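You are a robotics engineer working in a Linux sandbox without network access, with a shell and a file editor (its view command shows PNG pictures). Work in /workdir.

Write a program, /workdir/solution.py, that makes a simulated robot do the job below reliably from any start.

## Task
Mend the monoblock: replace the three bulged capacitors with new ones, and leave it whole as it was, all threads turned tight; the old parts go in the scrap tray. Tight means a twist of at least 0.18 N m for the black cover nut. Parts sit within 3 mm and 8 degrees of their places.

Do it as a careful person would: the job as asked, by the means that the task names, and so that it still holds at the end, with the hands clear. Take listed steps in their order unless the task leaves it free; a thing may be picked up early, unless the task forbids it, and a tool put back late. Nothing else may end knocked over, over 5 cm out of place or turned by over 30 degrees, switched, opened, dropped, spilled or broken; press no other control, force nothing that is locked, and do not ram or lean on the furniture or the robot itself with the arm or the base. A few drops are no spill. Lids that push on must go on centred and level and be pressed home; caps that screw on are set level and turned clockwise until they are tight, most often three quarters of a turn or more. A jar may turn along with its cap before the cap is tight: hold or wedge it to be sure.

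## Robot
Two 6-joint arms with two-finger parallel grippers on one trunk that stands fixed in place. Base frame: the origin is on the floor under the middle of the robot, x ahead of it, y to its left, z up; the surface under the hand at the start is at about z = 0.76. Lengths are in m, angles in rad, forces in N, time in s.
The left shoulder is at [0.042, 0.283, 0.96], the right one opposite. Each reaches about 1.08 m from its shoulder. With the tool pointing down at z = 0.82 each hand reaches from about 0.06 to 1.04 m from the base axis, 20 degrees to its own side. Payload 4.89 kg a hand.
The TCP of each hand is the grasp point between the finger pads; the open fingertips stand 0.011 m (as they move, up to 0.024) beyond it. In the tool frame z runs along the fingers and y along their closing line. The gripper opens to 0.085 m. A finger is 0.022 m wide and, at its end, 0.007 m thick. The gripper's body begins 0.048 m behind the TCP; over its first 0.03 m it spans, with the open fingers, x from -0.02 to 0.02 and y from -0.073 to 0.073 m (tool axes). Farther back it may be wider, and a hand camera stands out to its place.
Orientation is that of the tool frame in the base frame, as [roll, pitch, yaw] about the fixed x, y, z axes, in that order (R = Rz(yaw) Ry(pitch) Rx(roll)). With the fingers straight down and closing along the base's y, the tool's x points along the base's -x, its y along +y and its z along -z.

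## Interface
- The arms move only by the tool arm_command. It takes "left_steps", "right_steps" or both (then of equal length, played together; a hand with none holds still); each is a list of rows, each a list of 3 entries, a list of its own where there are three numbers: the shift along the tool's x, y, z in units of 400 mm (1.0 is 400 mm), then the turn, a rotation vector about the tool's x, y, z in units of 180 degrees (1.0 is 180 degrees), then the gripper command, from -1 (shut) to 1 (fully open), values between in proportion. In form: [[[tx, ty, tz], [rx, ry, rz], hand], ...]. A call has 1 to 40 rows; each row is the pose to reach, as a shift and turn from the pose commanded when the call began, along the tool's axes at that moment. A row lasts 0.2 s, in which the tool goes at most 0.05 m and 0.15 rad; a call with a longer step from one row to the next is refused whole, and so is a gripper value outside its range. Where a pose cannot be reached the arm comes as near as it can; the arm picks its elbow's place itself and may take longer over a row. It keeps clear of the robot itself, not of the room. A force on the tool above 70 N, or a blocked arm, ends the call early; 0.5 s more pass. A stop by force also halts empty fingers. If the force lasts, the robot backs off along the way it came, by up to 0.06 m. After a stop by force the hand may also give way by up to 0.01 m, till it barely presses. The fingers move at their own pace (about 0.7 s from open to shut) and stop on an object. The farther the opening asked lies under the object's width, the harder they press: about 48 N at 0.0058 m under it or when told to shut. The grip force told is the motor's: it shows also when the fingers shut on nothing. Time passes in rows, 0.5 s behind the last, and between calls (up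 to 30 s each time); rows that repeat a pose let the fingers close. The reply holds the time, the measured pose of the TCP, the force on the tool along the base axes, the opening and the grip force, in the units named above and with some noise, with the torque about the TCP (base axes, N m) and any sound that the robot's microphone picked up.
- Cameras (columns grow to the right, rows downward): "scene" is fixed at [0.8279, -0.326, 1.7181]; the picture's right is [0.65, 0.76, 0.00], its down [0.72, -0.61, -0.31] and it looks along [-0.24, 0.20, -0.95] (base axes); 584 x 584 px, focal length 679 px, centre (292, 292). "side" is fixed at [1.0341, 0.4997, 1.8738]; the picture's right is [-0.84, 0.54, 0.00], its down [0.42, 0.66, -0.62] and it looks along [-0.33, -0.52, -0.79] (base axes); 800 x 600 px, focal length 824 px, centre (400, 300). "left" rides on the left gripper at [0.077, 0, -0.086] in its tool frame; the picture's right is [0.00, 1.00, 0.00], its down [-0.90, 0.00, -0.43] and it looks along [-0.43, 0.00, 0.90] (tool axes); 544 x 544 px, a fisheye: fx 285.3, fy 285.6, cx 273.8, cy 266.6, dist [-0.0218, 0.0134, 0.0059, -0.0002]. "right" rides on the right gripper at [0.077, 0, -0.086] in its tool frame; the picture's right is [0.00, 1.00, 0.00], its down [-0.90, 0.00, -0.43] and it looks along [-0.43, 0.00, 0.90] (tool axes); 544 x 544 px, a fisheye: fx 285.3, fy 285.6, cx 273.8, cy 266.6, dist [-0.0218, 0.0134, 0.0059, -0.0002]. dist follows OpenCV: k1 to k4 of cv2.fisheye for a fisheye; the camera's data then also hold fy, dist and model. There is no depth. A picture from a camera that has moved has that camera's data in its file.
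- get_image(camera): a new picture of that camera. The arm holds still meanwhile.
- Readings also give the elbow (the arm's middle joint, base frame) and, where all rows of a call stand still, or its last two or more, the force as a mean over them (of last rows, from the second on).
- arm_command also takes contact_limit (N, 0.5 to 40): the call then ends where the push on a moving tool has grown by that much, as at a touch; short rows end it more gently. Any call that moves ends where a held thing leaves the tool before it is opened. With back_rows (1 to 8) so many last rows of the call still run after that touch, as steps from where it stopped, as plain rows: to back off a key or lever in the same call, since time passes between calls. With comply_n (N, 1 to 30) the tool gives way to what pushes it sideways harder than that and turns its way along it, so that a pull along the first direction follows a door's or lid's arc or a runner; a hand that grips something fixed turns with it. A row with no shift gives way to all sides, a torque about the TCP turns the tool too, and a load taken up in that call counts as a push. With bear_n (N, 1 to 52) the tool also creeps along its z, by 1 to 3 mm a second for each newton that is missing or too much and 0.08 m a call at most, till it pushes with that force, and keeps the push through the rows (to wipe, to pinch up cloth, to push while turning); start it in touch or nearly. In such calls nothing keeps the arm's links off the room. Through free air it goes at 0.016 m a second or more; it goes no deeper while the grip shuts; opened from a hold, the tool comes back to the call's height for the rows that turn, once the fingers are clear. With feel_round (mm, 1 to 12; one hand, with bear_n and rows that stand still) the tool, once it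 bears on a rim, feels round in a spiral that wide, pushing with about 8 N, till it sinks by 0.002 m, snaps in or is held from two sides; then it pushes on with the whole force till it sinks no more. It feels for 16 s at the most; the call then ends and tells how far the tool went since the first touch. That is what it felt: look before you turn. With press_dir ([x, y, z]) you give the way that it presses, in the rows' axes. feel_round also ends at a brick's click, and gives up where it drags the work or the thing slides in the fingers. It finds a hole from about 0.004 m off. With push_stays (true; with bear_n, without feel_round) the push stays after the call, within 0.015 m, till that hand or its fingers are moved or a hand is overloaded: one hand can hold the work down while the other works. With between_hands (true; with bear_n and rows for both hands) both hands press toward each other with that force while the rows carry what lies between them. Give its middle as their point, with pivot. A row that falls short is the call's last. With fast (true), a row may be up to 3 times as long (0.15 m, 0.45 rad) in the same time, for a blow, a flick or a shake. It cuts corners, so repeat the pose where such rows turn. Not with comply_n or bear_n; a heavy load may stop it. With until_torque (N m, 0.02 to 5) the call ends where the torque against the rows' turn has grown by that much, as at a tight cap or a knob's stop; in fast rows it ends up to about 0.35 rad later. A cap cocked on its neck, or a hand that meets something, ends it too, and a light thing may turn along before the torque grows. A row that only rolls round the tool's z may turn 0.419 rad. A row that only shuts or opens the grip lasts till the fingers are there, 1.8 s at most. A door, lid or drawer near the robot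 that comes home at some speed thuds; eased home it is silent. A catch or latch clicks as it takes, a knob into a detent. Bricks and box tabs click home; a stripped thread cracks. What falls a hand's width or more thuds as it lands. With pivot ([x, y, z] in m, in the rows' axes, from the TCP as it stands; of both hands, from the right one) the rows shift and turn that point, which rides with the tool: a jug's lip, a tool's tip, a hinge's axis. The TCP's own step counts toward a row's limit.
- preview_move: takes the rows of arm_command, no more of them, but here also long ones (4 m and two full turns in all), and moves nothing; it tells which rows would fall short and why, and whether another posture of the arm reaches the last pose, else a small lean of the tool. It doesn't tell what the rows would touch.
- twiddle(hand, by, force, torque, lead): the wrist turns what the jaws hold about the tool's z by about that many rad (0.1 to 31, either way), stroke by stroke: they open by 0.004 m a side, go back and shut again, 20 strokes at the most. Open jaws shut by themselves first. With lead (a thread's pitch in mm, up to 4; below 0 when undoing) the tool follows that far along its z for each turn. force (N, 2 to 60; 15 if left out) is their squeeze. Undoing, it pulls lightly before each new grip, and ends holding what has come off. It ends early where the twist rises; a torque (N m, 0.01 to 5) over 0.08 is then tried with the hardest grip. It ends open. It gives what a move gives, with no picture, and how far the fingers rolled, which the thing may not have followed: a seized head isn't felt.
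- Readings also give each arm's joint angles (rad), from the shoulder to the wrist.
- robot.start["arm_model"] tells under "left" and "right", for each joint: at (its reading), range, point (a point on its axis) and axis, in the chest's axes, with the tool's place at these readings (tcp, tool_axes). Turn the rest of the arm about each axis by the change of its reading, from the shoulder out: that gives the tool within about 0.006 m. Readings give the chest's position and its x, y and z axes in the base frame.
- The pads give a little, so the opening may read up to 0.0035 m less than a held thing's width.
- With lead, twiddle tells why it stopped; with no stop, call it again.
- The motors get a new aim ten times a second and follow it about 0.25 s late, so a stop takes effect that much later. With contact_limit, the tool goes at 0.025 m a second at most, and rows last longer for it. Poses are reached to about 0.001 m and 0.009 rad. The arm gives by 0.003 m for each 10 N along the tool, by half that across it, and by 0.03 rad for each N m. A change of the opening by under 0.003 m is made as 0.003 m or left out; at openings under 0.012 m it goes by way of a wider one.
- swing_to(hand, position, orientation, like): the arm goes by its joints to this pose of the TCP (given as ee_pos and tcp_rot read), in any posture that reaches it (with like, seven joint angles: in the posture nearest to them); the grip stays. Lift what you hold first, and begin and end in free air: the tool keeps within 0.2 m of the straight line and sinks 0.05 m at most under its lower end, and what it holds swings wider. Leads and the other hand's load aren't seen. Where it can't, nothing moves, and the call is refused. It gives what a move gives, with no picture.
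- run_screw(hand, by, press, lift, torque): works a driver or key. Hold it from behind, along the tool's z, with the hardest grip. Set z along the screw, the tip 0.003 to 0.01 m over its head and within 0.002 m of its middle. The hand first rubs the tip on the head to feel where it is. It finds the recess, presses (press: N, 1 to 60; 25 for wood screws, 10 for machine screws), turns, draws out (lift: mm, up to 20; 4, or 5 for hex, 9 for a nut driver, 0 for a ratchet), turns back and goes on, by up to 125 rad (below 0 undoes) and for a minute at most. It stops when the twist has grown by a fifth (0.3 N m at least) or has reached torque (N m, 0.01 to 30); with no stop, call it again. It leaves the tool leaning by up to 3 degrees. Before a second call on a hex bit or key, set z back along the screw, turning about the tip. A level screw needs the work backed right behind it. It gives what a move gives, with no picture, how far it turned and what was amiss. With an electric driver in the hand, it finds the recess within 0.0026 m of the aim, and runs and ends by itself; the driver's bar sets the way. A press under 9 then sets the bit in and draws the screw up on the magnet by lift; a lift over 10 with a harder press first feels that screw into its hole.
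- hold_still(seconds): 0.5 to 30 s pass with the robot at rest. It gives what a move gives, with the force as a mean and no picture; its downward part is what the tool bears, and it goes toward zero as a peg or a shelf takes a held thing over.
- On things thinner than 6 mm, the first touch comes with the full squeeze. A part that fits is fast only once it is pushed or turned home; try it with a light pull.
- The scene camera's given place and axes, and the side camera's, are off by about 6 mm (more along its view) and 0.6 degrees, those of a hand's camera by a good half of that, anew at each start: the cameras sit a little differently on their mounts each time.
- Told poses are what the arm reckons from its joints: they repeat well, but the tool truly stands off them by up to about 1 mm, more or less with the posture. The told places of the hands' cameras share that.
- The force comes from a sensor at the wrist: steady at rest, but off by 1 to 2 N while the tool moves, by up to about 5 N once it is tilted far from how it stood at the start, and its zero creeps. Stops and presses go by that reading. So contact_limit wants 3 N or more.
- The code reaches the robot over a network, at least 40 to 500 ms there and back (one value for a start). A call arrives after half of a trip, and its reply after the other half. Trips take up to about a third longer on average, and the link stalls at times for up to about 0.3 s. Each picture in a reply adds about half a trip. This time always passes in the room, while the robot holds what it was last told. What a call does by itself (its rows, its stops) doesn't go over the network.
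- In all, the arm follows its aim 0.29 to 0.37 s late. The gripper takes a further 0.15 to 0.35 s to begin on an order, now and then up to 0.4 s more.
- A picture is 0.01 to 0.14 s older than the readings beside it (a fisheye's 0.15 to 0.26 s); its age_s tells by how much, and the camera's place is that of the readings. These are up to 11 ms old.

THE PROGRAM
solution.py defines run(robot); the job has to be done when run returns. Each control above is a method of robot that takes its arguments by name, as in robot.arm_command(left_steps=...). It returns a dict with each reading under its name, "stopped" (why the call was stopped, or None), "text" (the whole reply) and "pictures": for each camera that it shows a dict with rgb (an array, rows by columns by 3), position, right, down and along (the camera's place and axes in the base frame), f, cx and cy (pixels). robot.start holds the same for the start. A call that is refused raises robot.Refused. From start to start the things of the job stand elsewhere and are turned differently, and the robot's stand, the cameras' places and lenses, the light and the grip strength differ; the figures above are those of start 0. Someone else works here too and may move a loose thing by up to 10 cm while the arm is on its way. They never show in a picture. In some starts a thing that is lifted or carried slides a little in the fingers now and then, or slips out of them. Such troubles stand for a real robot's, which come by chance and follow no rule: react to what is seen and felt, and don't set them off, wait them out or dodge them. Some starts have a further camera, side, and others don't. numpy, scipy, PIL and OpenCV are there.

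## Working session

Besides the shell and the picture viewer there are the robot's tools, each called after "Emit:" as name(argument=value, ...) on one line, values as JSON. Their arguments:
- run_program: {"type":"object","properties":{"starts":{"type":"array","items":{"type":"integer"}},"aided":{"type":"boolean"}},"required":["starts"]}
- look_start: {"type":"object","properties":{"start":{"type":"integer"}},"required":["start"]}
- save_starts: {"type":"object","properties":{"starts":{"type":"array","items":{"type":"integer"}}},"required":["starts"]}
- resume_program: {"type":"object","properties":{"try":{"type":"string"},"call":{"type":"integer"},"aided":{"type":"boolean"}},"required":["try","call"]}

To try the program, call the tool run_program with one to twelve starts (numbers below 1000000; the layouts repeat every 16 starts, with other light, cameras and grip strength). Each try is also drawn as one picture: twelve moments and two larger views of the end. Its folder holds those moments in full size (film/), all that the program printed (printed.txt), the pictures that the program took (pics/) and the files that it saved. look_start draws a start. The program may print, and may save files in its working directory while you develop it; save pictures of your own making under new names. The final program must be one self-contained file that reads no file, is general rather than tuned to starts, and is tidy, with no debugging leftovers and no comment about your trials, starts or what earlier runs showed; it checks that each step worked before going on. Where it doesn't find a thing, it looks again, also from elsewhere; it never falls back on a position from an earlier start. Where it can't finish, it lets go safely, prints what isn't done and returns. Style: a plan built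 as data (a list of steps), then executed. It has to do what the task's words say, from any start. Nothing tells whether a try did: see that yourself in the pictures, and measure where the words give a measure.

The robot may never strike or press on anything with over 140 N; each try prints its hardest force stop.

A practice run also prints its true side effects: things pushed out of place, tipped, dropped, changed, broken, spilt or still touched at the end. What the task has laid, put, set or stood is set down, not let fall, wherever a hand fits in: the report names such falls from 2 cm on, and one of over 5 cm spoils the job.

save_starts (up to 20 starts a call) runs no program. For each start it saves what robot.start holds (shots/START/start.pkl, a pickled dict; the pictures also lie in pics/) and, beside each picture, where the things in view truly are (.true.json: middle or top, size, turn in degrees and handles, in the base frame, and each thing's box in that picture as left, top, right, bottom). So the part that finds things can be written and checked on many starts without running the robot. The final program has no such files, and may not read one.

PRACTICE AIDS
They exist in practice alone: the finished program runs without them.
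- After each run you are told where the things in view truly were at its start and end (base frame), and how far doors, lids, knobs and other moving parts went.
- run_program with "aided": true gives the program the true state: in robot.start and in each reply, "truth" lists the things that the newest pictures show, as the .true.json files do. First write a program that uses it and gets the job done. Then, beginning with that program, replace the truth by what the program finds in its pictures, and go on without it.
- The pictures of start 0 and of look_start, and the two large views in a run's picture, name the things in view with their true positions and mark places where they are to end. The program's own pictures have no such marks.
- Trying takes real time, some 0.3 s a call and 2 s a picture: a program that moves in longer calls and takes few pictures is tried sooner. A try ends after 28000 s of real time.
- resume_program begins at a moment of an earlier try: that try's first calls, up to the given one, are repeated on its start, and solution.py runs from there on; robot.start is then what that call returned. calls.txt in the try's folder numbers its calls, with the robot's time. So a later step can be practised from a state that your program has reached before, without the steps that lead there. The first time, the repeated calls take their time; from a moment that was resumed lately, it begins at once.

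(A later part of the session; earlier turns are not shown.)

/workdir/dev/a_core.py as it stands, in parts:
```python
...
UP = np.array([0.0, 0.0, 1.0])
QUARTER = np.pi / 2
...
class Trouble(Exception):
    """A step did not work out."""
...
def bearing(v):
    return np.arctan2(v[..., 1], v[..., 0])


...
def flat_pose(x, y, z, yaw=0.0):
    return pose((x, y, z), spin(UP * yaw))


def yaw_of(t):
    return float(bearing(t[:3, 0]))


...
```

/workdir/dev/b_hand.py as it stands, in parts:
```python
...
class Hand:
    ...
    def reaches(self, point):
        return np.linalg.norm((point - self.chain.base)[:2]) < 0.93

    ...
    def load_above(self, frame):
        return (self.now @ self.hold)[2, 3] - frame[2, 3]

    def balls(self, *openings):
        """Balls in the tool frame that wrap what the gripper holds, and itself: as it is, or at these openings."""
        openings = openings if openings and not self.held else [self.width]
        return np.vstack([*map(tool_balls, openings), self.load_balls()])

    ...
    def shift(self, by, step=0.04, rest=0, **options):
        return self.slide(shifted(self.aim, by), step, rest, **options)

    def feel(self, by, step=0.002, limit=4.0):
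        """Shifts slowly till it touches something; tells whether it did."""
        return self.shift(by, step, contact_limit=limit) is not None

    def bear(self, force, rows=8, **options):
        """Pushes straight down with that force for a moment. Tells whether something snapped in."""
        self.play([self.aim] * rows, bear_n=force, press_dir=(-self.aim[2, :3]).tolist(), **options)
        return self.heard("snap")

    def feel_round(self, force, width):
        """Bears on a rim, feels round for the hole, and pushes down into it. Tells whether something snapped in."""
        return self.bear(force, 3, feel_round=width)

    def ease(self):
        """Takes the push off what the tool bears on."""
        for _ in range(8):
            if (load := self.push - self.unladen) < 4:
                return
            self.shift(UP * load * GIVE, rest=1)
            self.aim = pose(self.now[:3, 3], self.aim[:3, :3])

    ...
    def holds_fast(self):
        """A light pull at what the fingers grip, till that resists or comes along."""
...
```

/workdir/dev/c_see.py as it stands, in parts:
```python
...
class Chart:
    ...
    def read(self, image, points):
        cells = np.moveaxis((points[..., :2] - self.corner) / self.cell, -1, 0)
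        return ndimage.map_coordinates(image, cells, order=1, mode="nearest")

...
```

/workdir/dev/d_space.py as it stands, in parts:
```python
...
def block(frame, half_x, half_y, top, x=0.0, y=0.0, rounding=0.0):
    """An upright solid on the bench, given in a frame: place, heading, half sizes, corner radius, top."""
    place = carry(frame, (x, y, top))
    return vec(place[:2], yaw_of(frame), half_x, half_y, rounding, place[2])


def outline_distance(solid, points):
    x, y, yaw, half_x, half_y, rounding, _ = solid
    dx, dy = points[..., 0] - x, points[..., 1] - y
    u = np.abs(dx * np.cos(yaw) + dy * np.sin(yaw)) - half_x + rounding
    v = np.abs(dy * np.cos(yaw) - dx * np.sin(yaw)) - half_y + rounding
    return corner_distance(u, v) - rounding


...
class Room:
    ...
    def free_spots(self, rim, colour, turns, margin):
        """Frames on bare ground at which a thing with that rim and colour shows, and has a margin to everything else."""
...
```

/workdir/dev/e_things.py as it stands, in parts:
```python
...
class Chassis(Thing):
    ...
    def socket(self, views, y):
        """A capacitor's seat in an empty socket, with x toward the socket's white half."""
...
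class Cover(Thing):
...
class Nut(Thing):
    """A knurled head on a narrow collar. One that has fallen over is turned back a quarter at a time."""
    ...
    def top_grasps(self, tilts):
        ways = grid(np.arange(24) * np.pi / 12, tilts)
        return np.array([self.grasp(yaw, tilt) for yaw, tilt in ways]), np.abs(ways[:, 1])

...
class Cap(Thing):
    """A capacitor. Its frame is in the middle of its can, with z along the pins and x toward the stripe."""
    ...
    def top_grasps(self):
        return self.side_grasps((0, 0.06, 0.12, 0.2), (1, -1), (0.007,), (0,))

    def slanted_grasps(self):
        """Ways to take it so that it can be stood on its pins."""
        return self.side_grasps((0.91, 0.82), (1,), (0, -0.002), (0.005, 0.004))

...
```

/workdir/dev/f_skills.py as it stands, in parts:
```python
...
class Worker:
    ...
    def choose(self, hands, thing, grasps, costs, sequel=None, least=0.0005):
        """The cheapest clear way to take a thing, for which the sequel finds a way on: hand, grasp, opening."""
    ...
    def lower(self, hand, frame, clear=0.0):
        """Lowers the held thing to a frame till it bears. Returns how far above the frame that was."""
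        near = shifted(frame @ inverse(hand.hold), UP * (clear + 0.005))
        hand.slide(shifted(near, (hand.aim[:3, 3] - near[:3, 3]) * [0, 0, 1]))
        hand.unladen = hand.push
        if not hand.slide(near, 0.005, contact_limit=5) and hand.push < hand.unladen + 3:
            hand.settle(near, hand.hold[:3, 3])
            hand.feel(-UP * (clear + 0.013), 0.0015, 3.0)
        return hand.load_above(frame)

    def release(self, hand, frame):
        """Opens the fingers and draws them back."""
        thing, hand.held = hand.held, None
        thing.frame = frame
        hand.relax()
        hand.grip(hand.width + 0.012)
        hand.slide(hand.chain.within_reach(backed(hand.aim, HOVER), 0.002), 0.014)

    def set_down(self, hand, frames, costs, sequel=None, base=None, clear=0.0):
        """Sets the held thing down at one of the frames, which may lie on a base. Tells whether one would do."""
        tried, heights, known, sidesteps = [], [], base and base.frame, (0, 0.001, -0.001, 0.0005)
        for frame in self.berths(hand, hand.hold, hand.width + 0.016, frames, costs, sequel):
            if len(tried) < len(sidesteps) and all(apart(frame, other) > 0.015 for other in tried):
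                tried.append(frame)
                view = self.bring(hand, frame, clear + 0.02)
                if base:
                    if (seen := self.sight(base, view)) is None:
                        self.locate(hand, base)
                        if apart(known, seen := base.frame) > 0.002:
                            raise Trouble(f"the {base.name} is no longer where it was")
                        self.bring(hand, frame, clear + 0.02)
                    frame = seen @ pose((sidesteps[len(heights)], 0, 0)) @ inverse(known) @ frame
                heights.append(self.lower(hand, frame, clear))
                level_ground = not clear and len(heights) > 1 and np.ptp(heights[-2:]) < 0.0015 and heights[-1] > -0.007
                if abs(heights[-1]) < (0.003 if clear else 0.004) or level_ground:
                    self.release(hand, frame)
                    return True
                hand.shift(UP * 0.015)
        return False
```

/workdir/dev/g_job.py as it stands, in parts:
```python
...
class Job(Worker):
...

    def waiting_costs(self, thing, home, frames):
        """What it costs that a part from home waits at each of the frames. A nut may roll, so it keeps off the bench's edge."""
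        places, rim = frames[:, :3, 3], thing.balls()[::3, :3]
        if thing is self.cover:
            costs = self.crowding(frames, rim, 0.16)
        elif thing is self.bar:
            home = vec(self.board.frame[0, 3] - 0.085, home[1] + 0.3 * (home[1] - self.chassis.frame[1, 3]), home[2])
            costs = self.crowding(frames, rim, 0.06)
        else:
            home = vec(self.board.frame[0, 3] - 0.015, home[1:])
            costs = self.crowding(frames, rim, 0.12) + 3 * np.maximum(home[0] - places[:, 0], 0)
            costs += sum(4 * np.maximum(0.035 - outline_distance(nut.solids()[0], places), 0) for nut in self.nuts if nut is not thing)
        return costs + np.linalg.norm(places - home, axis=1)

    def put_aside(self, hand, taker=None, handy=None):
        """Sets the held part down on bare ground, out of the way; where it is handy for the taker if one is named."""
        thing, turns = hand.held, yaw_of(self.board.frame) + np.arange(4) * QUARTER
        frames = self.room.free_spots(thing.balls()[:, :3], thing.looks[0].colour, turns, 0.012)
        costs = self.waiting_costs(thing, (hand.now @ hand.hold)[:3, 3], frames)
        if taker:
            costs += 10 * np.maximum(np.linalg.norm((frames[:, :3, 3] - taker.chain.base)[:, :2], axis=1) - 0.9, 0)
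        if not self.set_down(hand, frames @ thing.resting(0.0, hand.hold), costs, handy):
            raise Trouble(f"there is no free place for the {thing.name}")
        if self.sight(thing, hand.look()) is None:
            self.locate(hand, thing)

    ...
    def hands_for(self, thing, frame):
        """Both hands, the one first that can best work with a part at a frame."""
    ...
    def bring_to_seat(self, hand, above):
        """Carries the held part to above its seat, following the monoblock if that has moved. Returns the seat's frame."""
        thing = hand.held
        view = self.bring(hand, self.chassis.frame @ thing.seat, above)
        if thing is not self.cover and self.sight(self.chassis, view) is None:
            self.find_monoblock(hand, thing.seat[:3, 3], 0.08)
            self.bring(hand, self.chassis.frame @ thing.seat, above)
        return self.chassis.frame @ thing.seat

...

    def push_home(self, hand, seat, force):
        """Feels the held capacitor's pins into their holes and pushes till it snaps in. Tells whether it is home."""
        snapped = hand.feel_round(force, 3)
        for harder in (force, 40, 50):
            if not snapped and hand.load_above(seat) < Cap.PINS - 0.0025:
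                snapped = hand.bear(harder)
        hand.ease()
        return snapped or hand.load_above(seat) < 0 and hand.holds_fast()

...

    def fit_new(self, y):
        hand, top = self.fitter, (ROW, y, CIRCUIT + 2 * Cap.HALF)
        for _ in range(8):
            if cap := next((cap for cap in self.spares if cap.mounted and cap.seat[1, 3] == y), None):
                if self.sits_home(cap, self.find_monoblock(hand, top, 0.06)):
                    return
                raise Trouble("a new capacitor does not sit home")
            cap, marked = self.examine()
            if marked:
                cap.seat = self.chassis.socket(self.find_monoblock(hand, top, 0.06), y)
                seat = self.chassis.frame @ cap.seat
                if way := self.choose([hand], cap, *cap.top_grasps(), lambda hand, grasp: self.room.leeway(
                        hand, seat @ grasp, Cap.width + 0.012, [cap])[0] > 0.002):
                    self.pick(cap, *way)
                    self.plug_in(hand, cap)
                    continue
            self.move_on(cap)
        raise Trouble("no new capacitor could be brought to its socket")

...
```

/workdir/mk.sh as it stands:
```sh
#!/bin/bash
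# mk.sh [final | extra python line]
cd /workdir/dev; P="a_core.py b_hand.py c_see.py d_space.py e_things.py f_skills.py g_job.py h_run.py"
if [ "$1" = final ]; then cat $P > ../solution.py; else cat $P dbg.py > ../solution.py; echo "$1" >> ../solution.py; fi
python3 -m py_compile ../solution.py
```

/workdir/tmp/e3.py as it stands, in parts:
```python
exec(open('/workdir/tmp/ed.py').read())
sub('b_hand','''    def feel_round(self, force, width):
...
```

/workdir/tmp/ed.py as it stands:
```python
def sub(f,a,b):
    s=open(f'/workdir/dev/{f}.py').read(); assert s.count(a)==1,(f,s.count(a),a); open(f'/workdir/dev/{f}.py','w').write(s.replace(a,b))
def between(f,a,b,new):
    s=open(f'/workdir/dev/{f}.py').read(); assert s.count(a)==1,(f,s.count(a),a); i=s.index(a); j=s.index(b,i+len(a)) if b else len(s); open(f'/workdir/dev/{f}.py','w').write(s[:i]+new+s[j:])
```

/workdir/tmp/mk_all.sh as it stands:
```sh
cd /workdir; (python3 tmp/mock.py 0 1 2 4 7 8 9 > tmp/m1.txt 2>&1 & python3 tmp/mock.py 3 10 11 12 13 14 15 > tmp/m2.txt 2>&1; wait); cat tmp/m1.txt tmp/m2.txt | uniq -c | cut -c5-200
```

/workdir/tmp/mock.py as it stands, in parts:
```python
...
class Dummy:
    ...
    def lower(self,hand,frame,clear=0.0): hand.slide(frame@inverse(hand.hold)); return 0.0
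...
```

View /workdir/tmp/a.jpg

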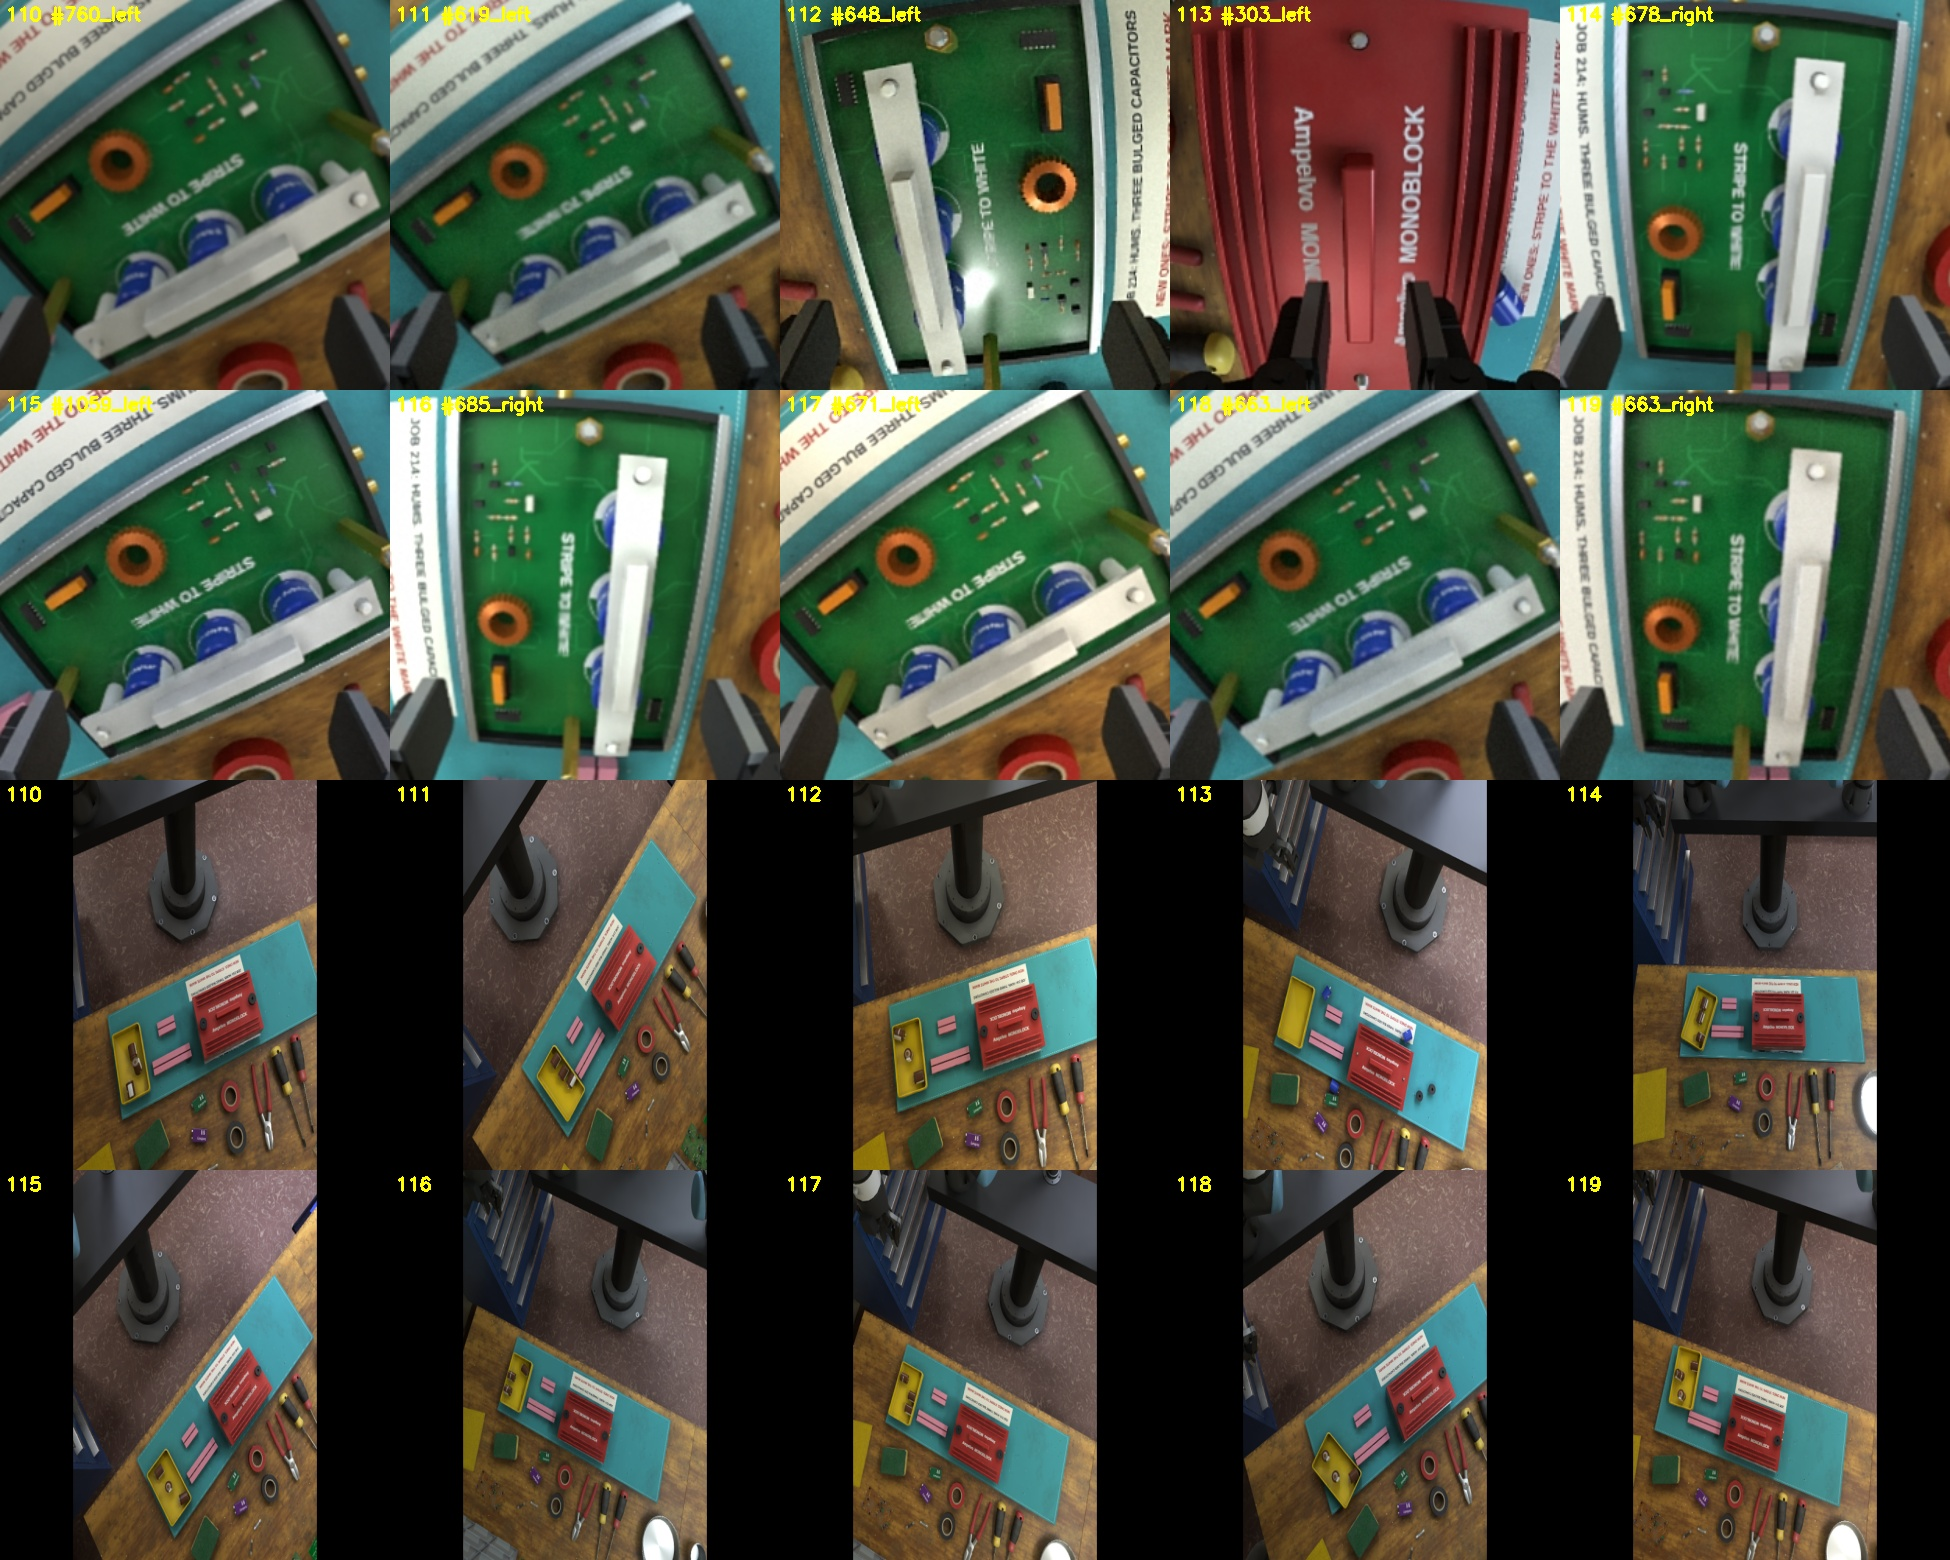

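```bash
cd /workdir && cp -r dev dev_bak11 && cat > tmp/e1.py <<'EOF'
exec(open('/workdir/tmp/ed.py').read())
sub('g_job','''    def waiting_costs(self, thing, home, frames):
        """What it costs that a part from home waits at each of the frames. A nut may roll, so it keeps off the bench's edge."""
''','''    def waiting_places(self, thing):
        turns = yaw_of(self.board.frame) + np.arange(4) * QUARTER
        return self.room.free_spots(thing.balls()[:, :3], thing.looks[0].colour, turns, 0.012)

    def shuts_out_cover(self, places):
        """Whether a nut at each of the places would be in the way wherever the cover could wait."""
        hand = self.hands_for(self.cover, self.cover.frame)[0]
        spots = [block(frame, *Cover.shape[0]) for frame in self.waiting_places(self.cover) if hand.reaches(frame[:3, 3])]
        return np.all([outline_distance(spot, places) < Nut.RADIUS + 0.016 for spot in spots], 0)

    def waiting_costs(self, thing, home, frames):
        """What it costs that a part from home waits at each of the frames. A nut may roll, so it keeps off the bench's edge."""
''')
sub('g_job','''for nut in self.nuts if nut is not thing)
''','''for nut in self.nuts if nut is not thing)
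            costs += 10 * (self.cover.mounted and self.shuts_out_cover(places))
''')
sub('g_job','''        thing, turns = hand.held, yaw_of(self.board.frame) + np.arange(4) * QUARTER
        frames = self.room.free_spots(thing.balls()[:, :3], thing.looks[0].colour, turns, 0.012)
''','''        thing = hand.held
        frames = self.waiting_places(thing)
''')
EOF
python3 tmp/e1.py && cat tmp/ins.py && sed -n 1,178p dev/dbg.py
```

```text
exec(open('/workdir/tmp/env.py').read())
import re
for d in sorted(glob.glob('/workdir/runs/03[1-9]_*')):
    run=d.split('/')[-1]
    if not os.path.exists(d+'/log.txt'): continue
    L=open(d+'/log.txt').read().split('\n'); pic=None
    for i,l in enumerate(L):
        m=re.match(r'\s+\[(\d+)\] pic',l)
        if m: pic=int(m[1])
        if "'feel_round': 3" in l:
            low=L[i-2].split(); at=np.array(low[4:7],float); seat=[float(x) for x in re.findall(r'<(\S+) (\S+) (\S+) y(\S+)',L[i-1])[0]]
            went=re.search(r'touch: (\[.*?\])',l); went=np.array(eval(went[1]))*1000 if went else None
            try: v=ld(run,pic)
            except Exception: continue
            if not v.truth: continue
            est=v.tool@v.hold[1]
            caps=[t for t in v.truth if t['name']=='new capacitor']
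            if not caps: continue
            t=min(caps,key=lambda t:np.linalg.norm(np.array(t['centre'])-est[:3,3]))
            if np.linalg.norm(np.array(t['centre'])-est[:3,3])>0.02: continue
            off=(np.array(t['centre'])+at-v.tool[:3,3]-seat[:3])[:2]*1000
            dur=float(l.split()[1])-float(low[1])
            print(run[:3],run[9:],pic,low[7],'lean %.2f'%np.arccos(-v.tool[2,2]),'off',off.round(1),'turn',[t[k] for k in t if 'turn' in k or 'yaw' in k],'went',went,'%.0fs'%dur,'SNAP' if 'snap' in l else 'snap2' if any('snap' in x for x in L[i+1:i+4]) else '-----')
print(t)


import pickle, time, traceback, builtins, io, copyreg
np.set_printoptions(precision=4, suppress=True, linewidth=200)
LOG = open('log.txt', 'w', buffering=1)
def log(*a, **k): builtins.print(*a, file=LOG, **k)
def print(*a):
    log('!!', *a)
    if not (NUTS and 'slipped' in a[0]): builtins.print(*a)
_call = Link.call
TRUTH = [[]]
COUNT = [0]
T0 = time.time()
def _logged(self, name, **a):
    r = _call(self, name, **a)
    COUNT[0] += 1
    if COUNT[0] > 1450: raise RuntimeError('too long')
    if r.get('truth'): TRUTH[0] = r['truth']
    if name == 'get_image':
        d = dict(r); d['read'] = {k: v for k, v in self.last.items() if k not in ('pictures', 'truth', 'arm_model')}
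        d['pictures'] = {c: dict(p, rgb=None) for c, p in r['pictures'].items()}
        d['jpg'] = cv2.imencode('.png', np.asarray(r['pictures'][a['camera']]['rgb']))[1]
        job = JOB[0]
        if job:
            d['mount'] = {h.side: h.mount for h in job.hands}
            d['frames'] = [(t.name, t.frame) for t in job.room.things]
            d['hold'] = {h.side: (h.held.name, h.hold) for h in job.hands if h.held}
        pickle.dump(d, open('v%04d.pkl' % COUNT[0], 'wb'))
        log('   [%d] pic %s' % (COUNT[0], a['camera']))
    else:
        s = a.get('hand') or ('left' if 'left_steps' in a else 'right')
        extra = [l[:170] for l in r['text'].split('\n') if not l.startswith(('stops so far', 'left_', 'right_', 't:', 'chest', 'right joints', 'left joints'))]
        opt = {k: v for k, v in a.items() if not k.endswith('steps') and k not in ('hand', 'press_dir')}
        log('   [%d] %.1f %s n%d' % (COUNT[0], r['t'], s[0].upper(), len(a.get(s + '_steps', []))), *['%.4f' % x for x in r[s + '_ee_pos']], 'y%.3f' % wrap(r[s + '_tcp_rot'][2] + np.pi), 'F', *r[s + '_force'], 'Tz', r[s + '_ft_torque'][2],
            'w', r[s + '_grip_width'], r[s + '_grip_force'], opt or '', extra or '')
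    return r
Link.call = _logged
JOB = [None]
def show(x):
    if isinstance(x, np.ndarray) and x.shape == (4, 4): return '<%.4f %.4f %.4f y%.1f z%s>' % (*x[:3, 3], np.degrees(yaw_of(x)), x[:3, 2].round(2))
    if isinstance(x, Thing): return x.name + (show(x.frame) if x.frame is not None else '')
    if isinstance(x, Hand): return x.side
    if isinstance(x, View): return 'view'
    if isinstance(x, (list, tuple)): return '(' + ' '.join(show(y) for y in x[:4]) + ')'
    if isinstance(x, (float, np.floating)): return '%.4f' % x
    if isinstance(x, np.ndarray): return str(x) if x.size < 5 else 'arr%d' % len(x)
    return 'fn' if callable(x) else str(x)
def traced(cls, *names):
    for n in names:
        if hasattr(cls, n):
            def make(f, n=n):
                def g(self, *a, **k):
                    t0 = time.process_time()
                    r = f(self, *a, **k)
                    log('  ', n, *[show(x) for x in a if not isinstance(x, (list, View))][:3], '->', show(r) if n != 'locate' else '', ('cpu %.1f' % (time.process_time() - t0)) if n == 'choose' else 'm%.2f' % LAST[0] if n == 'sight' else '')
                    return r
                return g
            setattr(cls, n, make(getattr(cls, n)))
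traced(Worker, 'locate', 'choose', 'lower', 'sight', 'set_down')
traced(Job, 'nut_work', 'examine', 'stand', 'tighten')
traced(Hand, 'holds_fast'); traced(Job, 'push_home')
traced(Cap, 'read_stripe')
traced(Chassis, 'socket')
traced(Tray, 'contents')
_fit = fit
LAST = [0]
def fit(*a, **k):
    r = _fit(*a, **k); LAST[0] = r[1]; return r
_ch = Worker.check_hold
def _ch2(self, hand):
    old = hand.hold.copy(); r = _ch(self, hand)
    log('   hold', hand.held.name, 'match %.2f' % LAST[0], 'shift', ((hand.hold - old)[:3, 3] * 1000).round(2), 'turn', np.degrees(turn_between(old, hand.hold)).round(2)); return r
Worker.check_hold = _ch2
class _P(pickle.Pickler):
    def persistent_id(self, o):
        if isinstance(o, Link): return 'link'
        if isinstance(o, type) and globals().get(o.__name__) is o: return o.__name__
        if isinstance(o, Prism): return None
_carry_out = carry_out
STEP = [0]
def carry_out(job, name, *a):
    JOB[0] = job
    log('== step', STEP[0], name, 'call', COUNT[0], 'wall %d' % (time.time() - T0))
    for v in job.views: v.layers = {}
    views = job.views
    job.views = []
    for v in views:
        w = View.__new__(View); w.__dict__ = dict(v.__dict__, rgb=cv2.imencode('.png', v.rgb.astype(np.uint8))[1]); job.views.append(w)
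    with open('state%02d.pkl' % STEP[0], 'wb') as f: _P(f).dump((COUNT[0], job))
    job.views = views
    STEP[0] += 1
    if STEP[0] > STOP: return False
    try:
        if FLIPS and STEP[0] == 5: flip_test(job)
        if NUTS and STEP[0] == 3: return nut_test(job)
        return _carry_out(job, name, *a)
    except Exception:
        log(traceback.format_exc()); builtins.print(traceback.format_exc()[-600:]); return False
def restore(data, link):
    class U(pickle.Unpickler):
        def persistent_load(self, i): return link if i == 'link' else globals()[i]
    n, job = U(io.BytesIO(data)).load()
    for v in job.views: v.rgb = cv2.imdecode(v.rgb, 1).astype(np.float32)
    return n, job
RESUME, STOP = None, 99
DROP = 0; FLIPS = False
NUTS = 0
def nut_test(job):
    global DROP
    def on(nut):
        if nut.mounted: return
        hand, half = job.start_thread(nut)
        hand.grip(nut.width + 0.011); hand.slide(backed(hand.aim, 0.025), 0.014)
    DROP = 1.0
    a, b = job.nuts
    for k, (name, f, nut) in enumerate(([('off R', job.unscrew, a), ('off L', job.unscrew, b), ('on L', on, b), ('on R', on, a)] + [('off R', job.unscrew, a), ('on R', on, a)] * 3)[:NUTS]):
        DROPS.clear(); log('== test', k, name, 'call', COUNT[0], 'wall %d' % (time.time() - T0))
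        if not _carry_out(job, name, f, nut): builtins.print('FAILED', k, name); return False
    builtins.print('ALL OK'); return False
def flip_test(job):
    global DROP
    keep, DROP = DROP, 0
    for k, nut in enumerate(job.nuts):
        try:
            for quarter in range(k + 1):
                job.locate(job.nearest(nut.middle()), nut)
                g, c = nut.grasps()
                sel = (np.abs(c - 0.6) < 1e-6) if quarter == 0 else c == 3
                way = job.choose([job.nearest(nut.middle())], nut, g[sel], c[sel]); job.pick(nut, *way); hand = way[0]
                frames = job.room.free_spots(nut.balls()[:, :3], 'black', np.arange(4) * QUARTER, 0.025)
                rest = on_its_side(0.012, 0, hand.hold) @ pose(-UP * Nut.HEAD) if quarter == 0 else pose(-UP * 0.0048) @ Nut.FLIP
                ok = job.set_down(hand, frames @ rest, np.linalg.norm(frames[:, :3, 3] - hand.now[:3, 3], axis=1))
                log('!! FLIPPED', k, quarter, ok, show(nut)); nut.fallen = True
        except Trouble as e: log('!! flip test', e); job.let_go()
        nut.drop(shifted(nut.frame, UP * 0.05))
        log('!! RIGHTED', _carry_out(job, 'right', job.clear_away, nut), show(nut))
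    DROP = keep
_lift = Worker.lift
FUSE = [None]; DICE = [None]; DROPS = {}
def _lift2(self, hand, thing, *a, **k):
    if DICE[0] is None: DICE[0] = np.random.default_rng(int(abs(hand.link.robot.start['left_joint angles'][1]) * 1e4) + int(thing.frame[0, 3] * 1e5))
    FUSE[0] = int(DICE[0].integers(8, 24)) + max(0, 0 if thing.name != 'cover' else int(DICE[0].integers(0, 14))) if DICE[0].random() < DROP * (0 if NUTS else 0.5) ** DROPS.get(thing.name, 0) else None
    return _lift(self, hand, thing, *a, **k)
Worker.lift = _lift2
_release = Worker.release
def _release2(self, *a):
    FUSE[0] = None
    return _release(self, *a)
Worker.release = _release2
def _dropping(self, name, **a):
    key = 'left_steps' if 'left_steps' in a else 'right_steps'
    hand = JOB[0] and getattr(JOB[0], key[:-6])
    if name == 'arm_command' and FUSE[0] is not None and hand.held:
        rows = a[key]
        if FUSE[0] >= len(rows) or 'bear_n' in a or a.get('contact_limit') == 40: FUSE[0] = max(FUSE[0] - len(rows), 0)
        else:
            k, FUSE[0] = FUSE[0], None; DROPS[hand.held.name] = DROPS.get(hand.held.name, 0) + 1
            wide = (hand.held_width + 0.012) / 0.085 * 2 - 1
            rows = rows[:k] + [[r[0], r[1], wide] for r in rows[k:k + 3]]
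            _logged(self, name, **{key: rows})
            r = _logged(self, name, **{key: [[[0, 0, 0], [0, 0, 0], -1]]})
            log('!! DROPPED', hand.held.name, show(hand.now @ hand.hold)); r['stopped'] = 'dropped'
            return r
    return _logged(self, name, **a)
Link.call = _dropping
def run(robot):
    if robot.start['t'] > 0:
        import glob
        best = []
        for f in [f for pattern in RESUME for f in glob.glob('/workdir/runs/' + pattern)]:
            n, job = restore(open(f, 'rb').read(), Link(robot))
            t = float([l for l in open(f[:-11] + 'calls.txt') if l.startswith('%d ' % n)][0].split()[1])
            best.append((sum(np.linalg.norm(h.aim[:3, 3] - h.now[:3, 3]) for h in job.hands) + 0.001 * abs(t - robot.start['t']), f, n, job))
        off, f, COUNT[0], job = min(best, key=lambda b: b[0]); STEP[0] = int(f[-6:-4]); print('resumed', f[13:], '%.4f' % off)
    else: job = Job(robot)
    steps = plan(job)[STEP[0]:]
    while steps and carry_out(job, *steps[0]): steps.pop(0)
    print('LEFT', len(steps), 't', job.link.last['t'])
```

```bash
cd /workdir && for f in runs/0[2-4]*/log.txt; do n=$(grep -cE "'bear_n': (38|45), 'feel_round': 3" $f); if [ $n -gt 0 ]; then echo $f $(grep -E "push_home" $f | awk '{print $(NF-2) ":" $NF}' | tr '\n' ' '); fi; done; echo; grep -hE "push_home" runs/0[3-4]*/log.txt | awk '{print $(NF-2) ":" $NF}' | sort | uniq -c; grep -hoE "\{'bear_n': [0-9]+\}.{0,80}snap" runs/0[3-4]*/log.txt | cut -c1-14 | sort | uniq -c
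```

```text
runs/027_start32/log.txt
runs/038_start54/log.txt 30:True 30:False 30:False 38:False 30:True 30:True

      3 30:False
     30 30:True
      1 38:False
      7 {'bear_n': 30}
      1 {'bear_n': 40}
```

```bash
cd /workdir && grep -n "feel_round': 3" runs/038_start54/log.txt | cut -c1-260; grep -hE -B2 -A1 "\{'bear_n': 40\}" runs/0[3-4]*/log.txt | cut -c1-250 | head -30
```

```text
503:   [398] 713.6 R n3 0.7623 0.0346 0.8282 y1.023 F 0.7 -0.5 1.0 Tz -0.04 w 0.0244 30.4 {'bear_n': 30, 'feel_round': 3} ['the right tool went since the first touch: [0.0022, 0.0016, -0.0065]', 'stopped in row 3 (right hand): it sank and bears again, or is he
620:   [482] 855.0 R n3 0.7617 -0.0074 0.8316 y0.752 F 6.6 0.4 8.9 Tz -0.11 w 0.0244 33.8 {'bear_n': 30, 'feel_round': 3} ['the right tool went since the first touch: [-0.0001, -0.0003, 0.0003]']
631:   [489] 880.5 R n3 0.7618 -0.0131 0.8305 y0.728 F -1.4 0.2 3.1 Tz 0.0 w 0.0248 33.6 {'bear_n': 30, 'feel_round': 3} ['the right tool went since the first touch: [-0.0001, -0.0064, -0.0017]', 'stopped in row 3 (right hand): it sank and bears again, or is h
645:   [499] 908.2 R n3 0.7578 -0.0114 0.8303 y0.768 F 0.5 -3.8 7.9 Tz 0.01 w 0.0248 33.9 {'bear_n': 38, 'feel_round': 3} ['the right tool went since the first touch: [-0.0045, -0.0044, -0.0015]']
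819:   [614] 1068.8 R n3 0.7606 -0.0088 0.8246 y-2.610 F -3.9 -1.1 3.4 Tz 0.01 w 0.0248 30.7 {'bear_n': 30, 'feel_round': 3} ['the right tool went since the first touch: [-0.0003, -0.0006, -0.0065]', 'heard: snap', 'stopped in row 3 (right hand): it sank and b
934:   [695] 1199.8 R n3 0.7598 -0.0526 0.8278 y1.308 F 1.2 1.1 0.5 Tz -0.01 w 0.0248 29.6 {'bear_n': 30, 'feel_round': 3} ['the right tool went since the first touch: [-0.0008, -0.0007, -0.0026]', 'stopped in row 3 (right hand): it sank and bears again, or is
   [398] 713.6 R n3 0.7623 0.0346 0.8282 y1.023 F 0.7 -0.5 1.0 Tz -0.04 w 0.0244 30.4 {'bear_n': 30, 'feel_round': 3} ['the right tool went since the first touch: [0.0022, 0.0016, -0.0065]', 'stopped in row 3 (right hand): it sank and bears again, or
   [399] 715.9 R n8 0.7623 0.0346 0.8281 y1.023 F -7.1 -4.7 28.8 Tz -0.03 w 0.0244 30.0 {'bear_n': 30} 
   [400] 718.2 R n8 0.7620 0.0351 0.8215 y1.023 F -9.6 -2.8 34.7 Tz -0.01 w 0.0248 30.7 {'bear_n': 40} ['heard: snap']
   push_home right <0.7600 0.0328 0.8088 y90.2 z[-0.  0. -1.]> 30 -> True 
--
   [554] 1038.7 R n3 0.7634 -0.0479 0.8182 y-2.297 F 0.9 -0.1 2.3 Tz 0.06 w 0.0249 26.5 {'bear_n': 30, 'feel_round': 3} ['the right tool went since the first touch: [0.0017, 0.0034, -0.0131]', 'stopped in row 3 (right hand): it sank and bears again, 
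   [555] 1041.1 R n8 0.7633 -0.0479 0.8181 y-2.299 F -9.4 -3.7 29.6 Tz 0.07 w 0.0249 26.5 {'bear_n': 30} 
   [556] 1043.5 R n8 0.7634 -0.0479 0.8181 y-2.297 F -11.8 -4.6 39.4 Tz 0.16 w 0.0249 27.0 {'bear_n': 40} 
   [557] 1045.9 R n8 0.7636 -0.0478 0.8180 y-2.298 F -16.3 -5.5 51.1 Tz 0.11 w 0.0249 26.9 {'bear_n': 50} 
```

```bash
cd /workdir && cat > tmp/e2.py <<'EOF'
exec(open('/workdir/tmp/ed.py').read())
between('g_job','    def push_home(self, hand, seat, force):','    def fit_new(','''    def push_home(self, hand, seat):
        """Feels the held capacitor's pins into their holes and pushes till it snaps in. Tells whether it is home."""
        snapped = hand.feel_round(30, 3)
        for force in (30, 40, 50):
            if not snapped and hand.load_above(seat) < Cap.PINS - 0.0025:
                snapped = hand.bear(force)
        hand.ease()
        return snapped or hand.load_above(seat) < 0 and hand.holds_fast()

    def plug_in(self, hand, cap):
        """Tries the pins as they seem to stand, and turned a little either way, unless the can slides up the fingers."""
        for turn in (0.0, 0.15, -0.15, 0.0):
            seat = self.bring_to_seat(hand, 0.024)
            if self.lower(hand, seat @ flat_pose(0, 0, 0, turn), Cap.PINS) < Cap.PINS + 0.003 and self.push_home(hand, seat):
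                self.release(hand, seat)
                cap.mounted = True
                return
            slid = hand.load_above(seat) < 0
            hand.shift(UP * 0.015)
            if slid:
                break
        raise Trouble("a new capacitor does not go into its socket")

''')
sub('g_job','''                if way := self.choose([hand], cap, *cap.top_grasps(), lambda''','''                if way := self.choose([hand], cap, *cap.plugging_grasps(), lambda''')
sub('e_things','''    def slanted_grasps(self):''','''    def plugging_grasps(self):
        """Ways to take it for its socket. A grip on the diagonal to its stripe may twist it, and comes last."""
        grasps, costs = self.top_grasps()
        return grasps, costs + (np.abs(np.sin(2 * bearing(grasps[:, :3, 1]))) > 0.95)

    def slanted_grasps(self):''')
sub('f_skills','hand.feel(-UP * (clear + 0.013), 0.0015, 3.0)','hand.feel(-UP * (clear + 0.021), 0.0015, 3.0)')
sub('f_skills','heights[-1] > -0.007','heights[-1] > -0.015')
EOF
python3 tmp/e2.py && grep -n -A4 "def bearing" dev/a_core.py && ./mk.sh && time bash tmp/mk_all.sh
```

```text
45:def bearing(v):
46-    return np.arctan2(v[..., 1], v[..., 0])
47-
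48-
49-def spin(rotvec):
  1 === start 0 3
  2 A cover nut is tight, at 1.00 N m.
  1   done to 16 calls 335 t 750 cpu 27
  1 === start 1 3
  2 A cover nut is tight, at 1.00 N m.
  1   done to 16 calls 336 t 772 cpu 23
  1 === start 2 3
  2 A cover nut is tight, at 1.00 N m.
  1   done to 16 calls 350 t 793 cpu 25
  1 === start 4 3
  2 A cover nut is tight, at 1.00 N m.
  1   done to 16 calls 349 t 787 cpu 26
  1 === start 7 3
  2 A cover nut is tight, at 1.00 N m.
  1   done to 16 calls 351 t 800 cpu 24
  1 === start 8 3
  2 A cover nut is tight, at 1.00 N m.
  1   done to 16 calls 361 t 803 cpu 28
  1 === start 9 3
  2 A cover nut is tight, at 1.00 N m.
  1   done to 16 calls 348 t 769 cpu 31
  1 === start 3 3
  2 A cover nut is tight, at 1.00 N m.
  1   done to 16 calls 335 t 752 cpu 25
  1 === start 10 3
  2 A cover nut is tight, at 1.00 N m.
  1   done to 16 calls 335 t 749 cpu 22
  1 === start 11 3
  2 A cover nut is tight, at 1.00 N m.
  1   done to 16 calls 364 t 831 cpu 21
  1 === start 12 3
  2 A cover nut is tight, at 1.00 N m.
  1   done to 16 calls 350 t 790 cpu 27
  1 === start 13 3
  2 A cover nut is tight, at 1.00 N m.
  1   done to 16 calls 339 t 777 cpu 27
  1 === start 14 3
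  2 A cover nut is tight, at 1.00 N m.
  1   done to 16 calls 363 t 819 cpu 26
  1 === start 15 3
  2 A cover nut is tight, at 1.00 N m.
  1   done to 16 calls 363 t 823 cpu 31
real	3m4.741s
user	5m55.880s
sys	0m4.126s
```

```bash
cd /workdir && ./mk.sh "STOP=12
_pi = Job.plug_in
ERR=[0.2,-0.2,0.2]+[0]*20
def _pi2(self, hand, cap):
    e=ERR.pop(0); log('!! inject',e); hand.hold = hand.hold @ flat_pose(0,0,0,e); return _pi(self,hand,cap)
Job.plug_in=_pi2"
```

```text
(no output)
```

Emit:
run_program(starts=[113,115,54,64], aided=true)

```text
start 113: the program ran to its end; ended at 1253 s after 616 calls; force stops 0; side effects: none; picture: runs/043_start113/film.png
truly, at the start (base frame, m): finned cover middle [0.738, -0.06, 0.835], turned -90.0 degrees; new capacitor middle [0.641, -0.3, 0.784], turned 63.0 degrees; new capacitor middle [0.84, -0.198, 0.772], turned -6.0 degrees; new capacitor middle [0.644, 0.015, 0.784], turned 39.0 degrees; black cover nut middle [0.738, 0.023, 0.855], turned -90.0 degrees; black cover nut middle [0.738, -0.143, 0.855], turned -90.0 degrees; scrap tray top [0.723, -0.392, 0.776], turned -90.0 degrees; monoblock chassis middle [0.738, -0.057, 0.813], turned -90.0 degrees; teal job board middle [0.708, -0.08, 0.772], turned -90.0 degrees; scrap tray middle [0.723, -0.392, 0.784], turned -90.0 degrees
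truly, at the end (base frame, m): clamp bar middle [0.687, 0.159, 0.78], turned -90.0 degrees; finned cover middle [0.718, 0.37, 0.793], turned 0.0 degrees; new capacitor middle [0.76, -0.102, 0.805], turned -90.0 degrees; new capacitor middle [0.76, -0.06, 0.806], turned -90.0 degrees; new capacitor middle [0.76, -0.018, 0.806], turned -90.0 degrees; black cover nut middle [0.728, 0.14, 0.779], turned -55.0 degrees; black cover nut middle [0.758, 0.1, 0.779], turned -58.0 degrees; bulged capacitor middle [0.77, -0.392, 0.794], turned -180.0 degrees; bulged capacitor middle [0.675, -0.404, 0.794], turned 180.0 degrees; scrap tray top [0.723, -0.392, 0.776], turned -90.0 degrees; monoblock chassis middle [0.738, -0.057, 0.813], turned -90.0 degrees; teal job board middle [0.708, -0.08, 0.772], turned -90.0 degrees; insulating tape middle [0.89, -0.1, 0.769], turned -90.0 degrees; block battery middle [0.87, -0.202, 0.768], turned -81.0 degrees; pliers middle [0.94, -0.008, 0.768], turned -10.0 degrees; block battery middle [0.929, -0.222, 0.768], turned -110.0 degrees
truly, parts that move: power strip switch turns from -13 (shut) to 13 (open) degrees: -13 at the start, -13 to -13 on the way, -13 at the end
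fit a new capacitor: there is no clear way for the arm
LEFT 5 t 1252.5

start 115: the program ran to its end; ended at 1139 s after 563 calls; force stops 0; side effects: none; picture: runs/043_start115/film.png
truly, at the start (base frame, m): finned cover middle [0.788, -0.01, 0.835], turned -90.0 degrees; new capacitor middle [0.73, -0.142, 0.785], turned 73.0 degrees; new capacitor middle [0.673, -0.082, 0.785], turned 21.0 degrees; new capacitor middle [0.691, -0.247, 0.785], turned -57.0 degrees; black cover nut middle [0.788, 0.073, 0.855], turned -90.0 degrees; black cover nut middle [0.788, -0.093, 0.855], turned -90.0 degrees; scrap tray top [0.773, -0.342, 0.776], turned -90.0 degrees; scrap tray middle [0.773, -0.342, 0.784], turned -90.0 degrees; teal job board middle [0.758, -0.03, 0.772], turned -90.0 degrees; monoblock chassis middle [0.788, -0.007, 0.813], turned -90.0 degrees
truly, at the end (base frame, m): clamp bar middle [0.728, 0.37, 0.768], turned 0.0 degrees; finned cover middle [0.769, 0.241, 0.805], turned 180.0 degrees; new capacitor middle [0.81, -0.052, 0.805], turned -90.0 degrees; new capacitor middle [0.81, -0.009, 0.806], turned -90.0 degrees; new capacitor middle [0.81, 0.031, 0.805], turned -90.0 degrees; black cover nut middle [0.798, 0.15, 0.779], turned -57.0 degrees; black cover nut middle [0.749, 0.15, 0.779], turned -56.0 degrees; bulged capacitor middle [0.726, -0.365, 0.789], turned -177.0 degrees; bulged capacitor middle [0.813, -0.316, 0.789], turned 180.0 degrees; bulged capacitor middle [0.772, -0.316, 0.789], turned -179.0 degrees; scrap tray top [0.773, -0.342, 0.776], turned -90.0 degrees; monoblock chassis middle [0.788, -0.007, 0.813], turned -90.0 degrees; teal job board middle [0.758, -0.03, 0.772], turned -90.0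 degrees; insulating tape middle [0.94, -0.05, 0.769], turned -90.0 degrees; block battery middle [0.92, -0.151, 0.768], turned -80.0 degrees; pliers middle [0.99, 0.042, 0.768], turned -10.0 degrees
LEFT 5 t 1139.0

start 54: the program ran to its end; ended at 1077 s after 584 calls; force stops 0; side effects: none; picture: runs/043_start54/film.png
truly, at the start (base frame, m): finned cover middle [0.738, -0.01, 0.835], turned -90.0 degrees; new capacitor middle [0.633, -0.151, 0.784], turned -80.0 degrees; new capacitor middle [0.636, -0.23, 0.784], turned 5.0 degrees; new capacitor middle [0.629, 0.007, 0.784], turned 45.0 degrees; black cover nut middle [0.738, 0.073, 0.855], turned -90.0 degrees; black cover nut middle [0.738, -0.093, 0.855], turned -90.0 degrees; scrap tray top [0.746, -0.342, 0.776], turned -64.0 degrees; monoblock chassis middle [0.738, -0.007, 0.813], turned -90.0 degrees; teal job board middle [0.708, -0.03, 0.772], turned -90.0 degrees; cross screwdriver middle [0.94, 0.19, 0.775], turned -6.0 degrees; scrap tray middle [0.746, -0.342, 0.784], turned -64.0 degrees; flat screwdriver middle [0.95, 0.135, 0.775], turned 5.0 degrees; steel parts dish middle [0.92, 0.37, 0.781], turned -90.0 degrees; pliers middle [0.94, 0.042, 0.768], turned -10.0 degrees
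truly, at the end (base frame, m): clamp bar middle [0.678, 0.37, 0.768], turned 0.0 degrees; finned cover middle [0.718, 0.25, 0.805], turned 180.0 degrees; new capacitor middle [0.76, -0.01, 0.806], turned -90.0 degrees; new capacitor middle [0.76, 0.032, 0.805], turned -90.0 degrees; new capacitor middle [0.76, -0.052, 0.806], turned -90.0 degrees; black cover nut middle [0.748, 0.15, 0.779], turned -57.0 degrees; black cover nut middle [0.698, 0.149, 0.779], turned -56.0 degrees; bulged capacitor middle [0.712, -0.383, 0.789], turned -155.0 degrees; bulged capacitor middle [0.767, -0.304, 0.789], turned -152.0 degrees; bulged capacitor middle [0.749, -0.369, 0.789], turned -154.0 degrees; scrap tray top [0.746, -0.342, 0.776], turned -64.0 degrees; monoblock chassis middle [0.738, -0.006, 0.813], turned -90.0 degrees; teal job board middle [0.708, -0.03, 0.772], turned -90.0 degrees; insulating tape middle [0.89, -0.05, 0.769], turned -90.0 degrees; block battery middle [0.87, -0.152, 0.768], turned -80.0 degrees; pliers middle [0.94, 0.042, 0.768], turned -10.0 degrees
LEFT 5 t 1076.9

start 64: the program ran to its end; ended at 1255 s after 641 calls; force stops 0; side effects: none; picture: runs/043_start64/film.png
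truly, at the start (base frame, m): finned cover middle [0.738, -0.01, 0.835], turned -90.0 degrees; new capacitor middle [0.645, -0.253, 0.784], turned 47.0 degrees; new capacitor middle [0.845, -0.19, 0.778], turned -49.0 degrees; new capacitor middle [0.646, -0.162, 0.784], turned 46.0 degrees; black cover nut middle [0.738, 0.073, 0.855], turned -90.0 degrees; black cover nut middle [0.738, -0.093, 0.855], turned -90.0 degrees; scrap tray top [0.723, -0.342, 0.776], turned -90.0 degrees; scrap tray middle [0.723, -0.342, 0.784], turned -90.0 degrees; monoblock chassis middle [0.738, -0.007, 0.813], turned -90.0 degrees; teal job board middle [0.708, -0.03, 0.772], turned -90.0 degrees; sponge middle [0.9, -0.32, 0.776]
truly, at the end (base frame, m): clamp bar middle [0.678, 0.37, 0.768], turned 0.0 degrees; finned cover middle [0.717, 0.24, 0.805], turned -180.0 degrees; new capacitor middle [0.759, -0.01, 0.806], turned -90.0 degrees; new capacitor middle [0.76, -0.052, 0.806], turned -90.0 degrees; new capacitor middle [0.759, 0.032, 0.805], turned -90.0 degrees; black cover nut middle [0.748, 0.151, 0.779], turned -59.0 degrees; black cover nut middle [0.698, 0.15, 0.779], turned -57.0 degrees; bulged capacitor middle [0.77, -0.362, 0.789], turned -180.0 degrees; bulged capacitor middle [0.664, -0.317, 0.788], turned 0.0 degrees; bulged capacitor middle [0.714, -0.316, 0.789], turned -180.0 degrees; scrap tray top [0.723, -0.342, 0.776], turned -90.0 degrees; monoblock chassis middle [0.737, -0.007, 0.813], turned -90.0 degrees; teal job board middle [0.708, -0.03, 0.772], turned -90.0 degrees; insulating tape middle [0.89, -0.05, 0.769], turned -90.0 degrees; block battery middle [0.87, -0.152, 0.768], turned -80.0 degrees; pliers middle [0.94, 0.042, 0.768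], turned -10.0 degrees
fit a new capacitor: the new capacitor is no longer where it was
LEFT 5 t 1255.0
```

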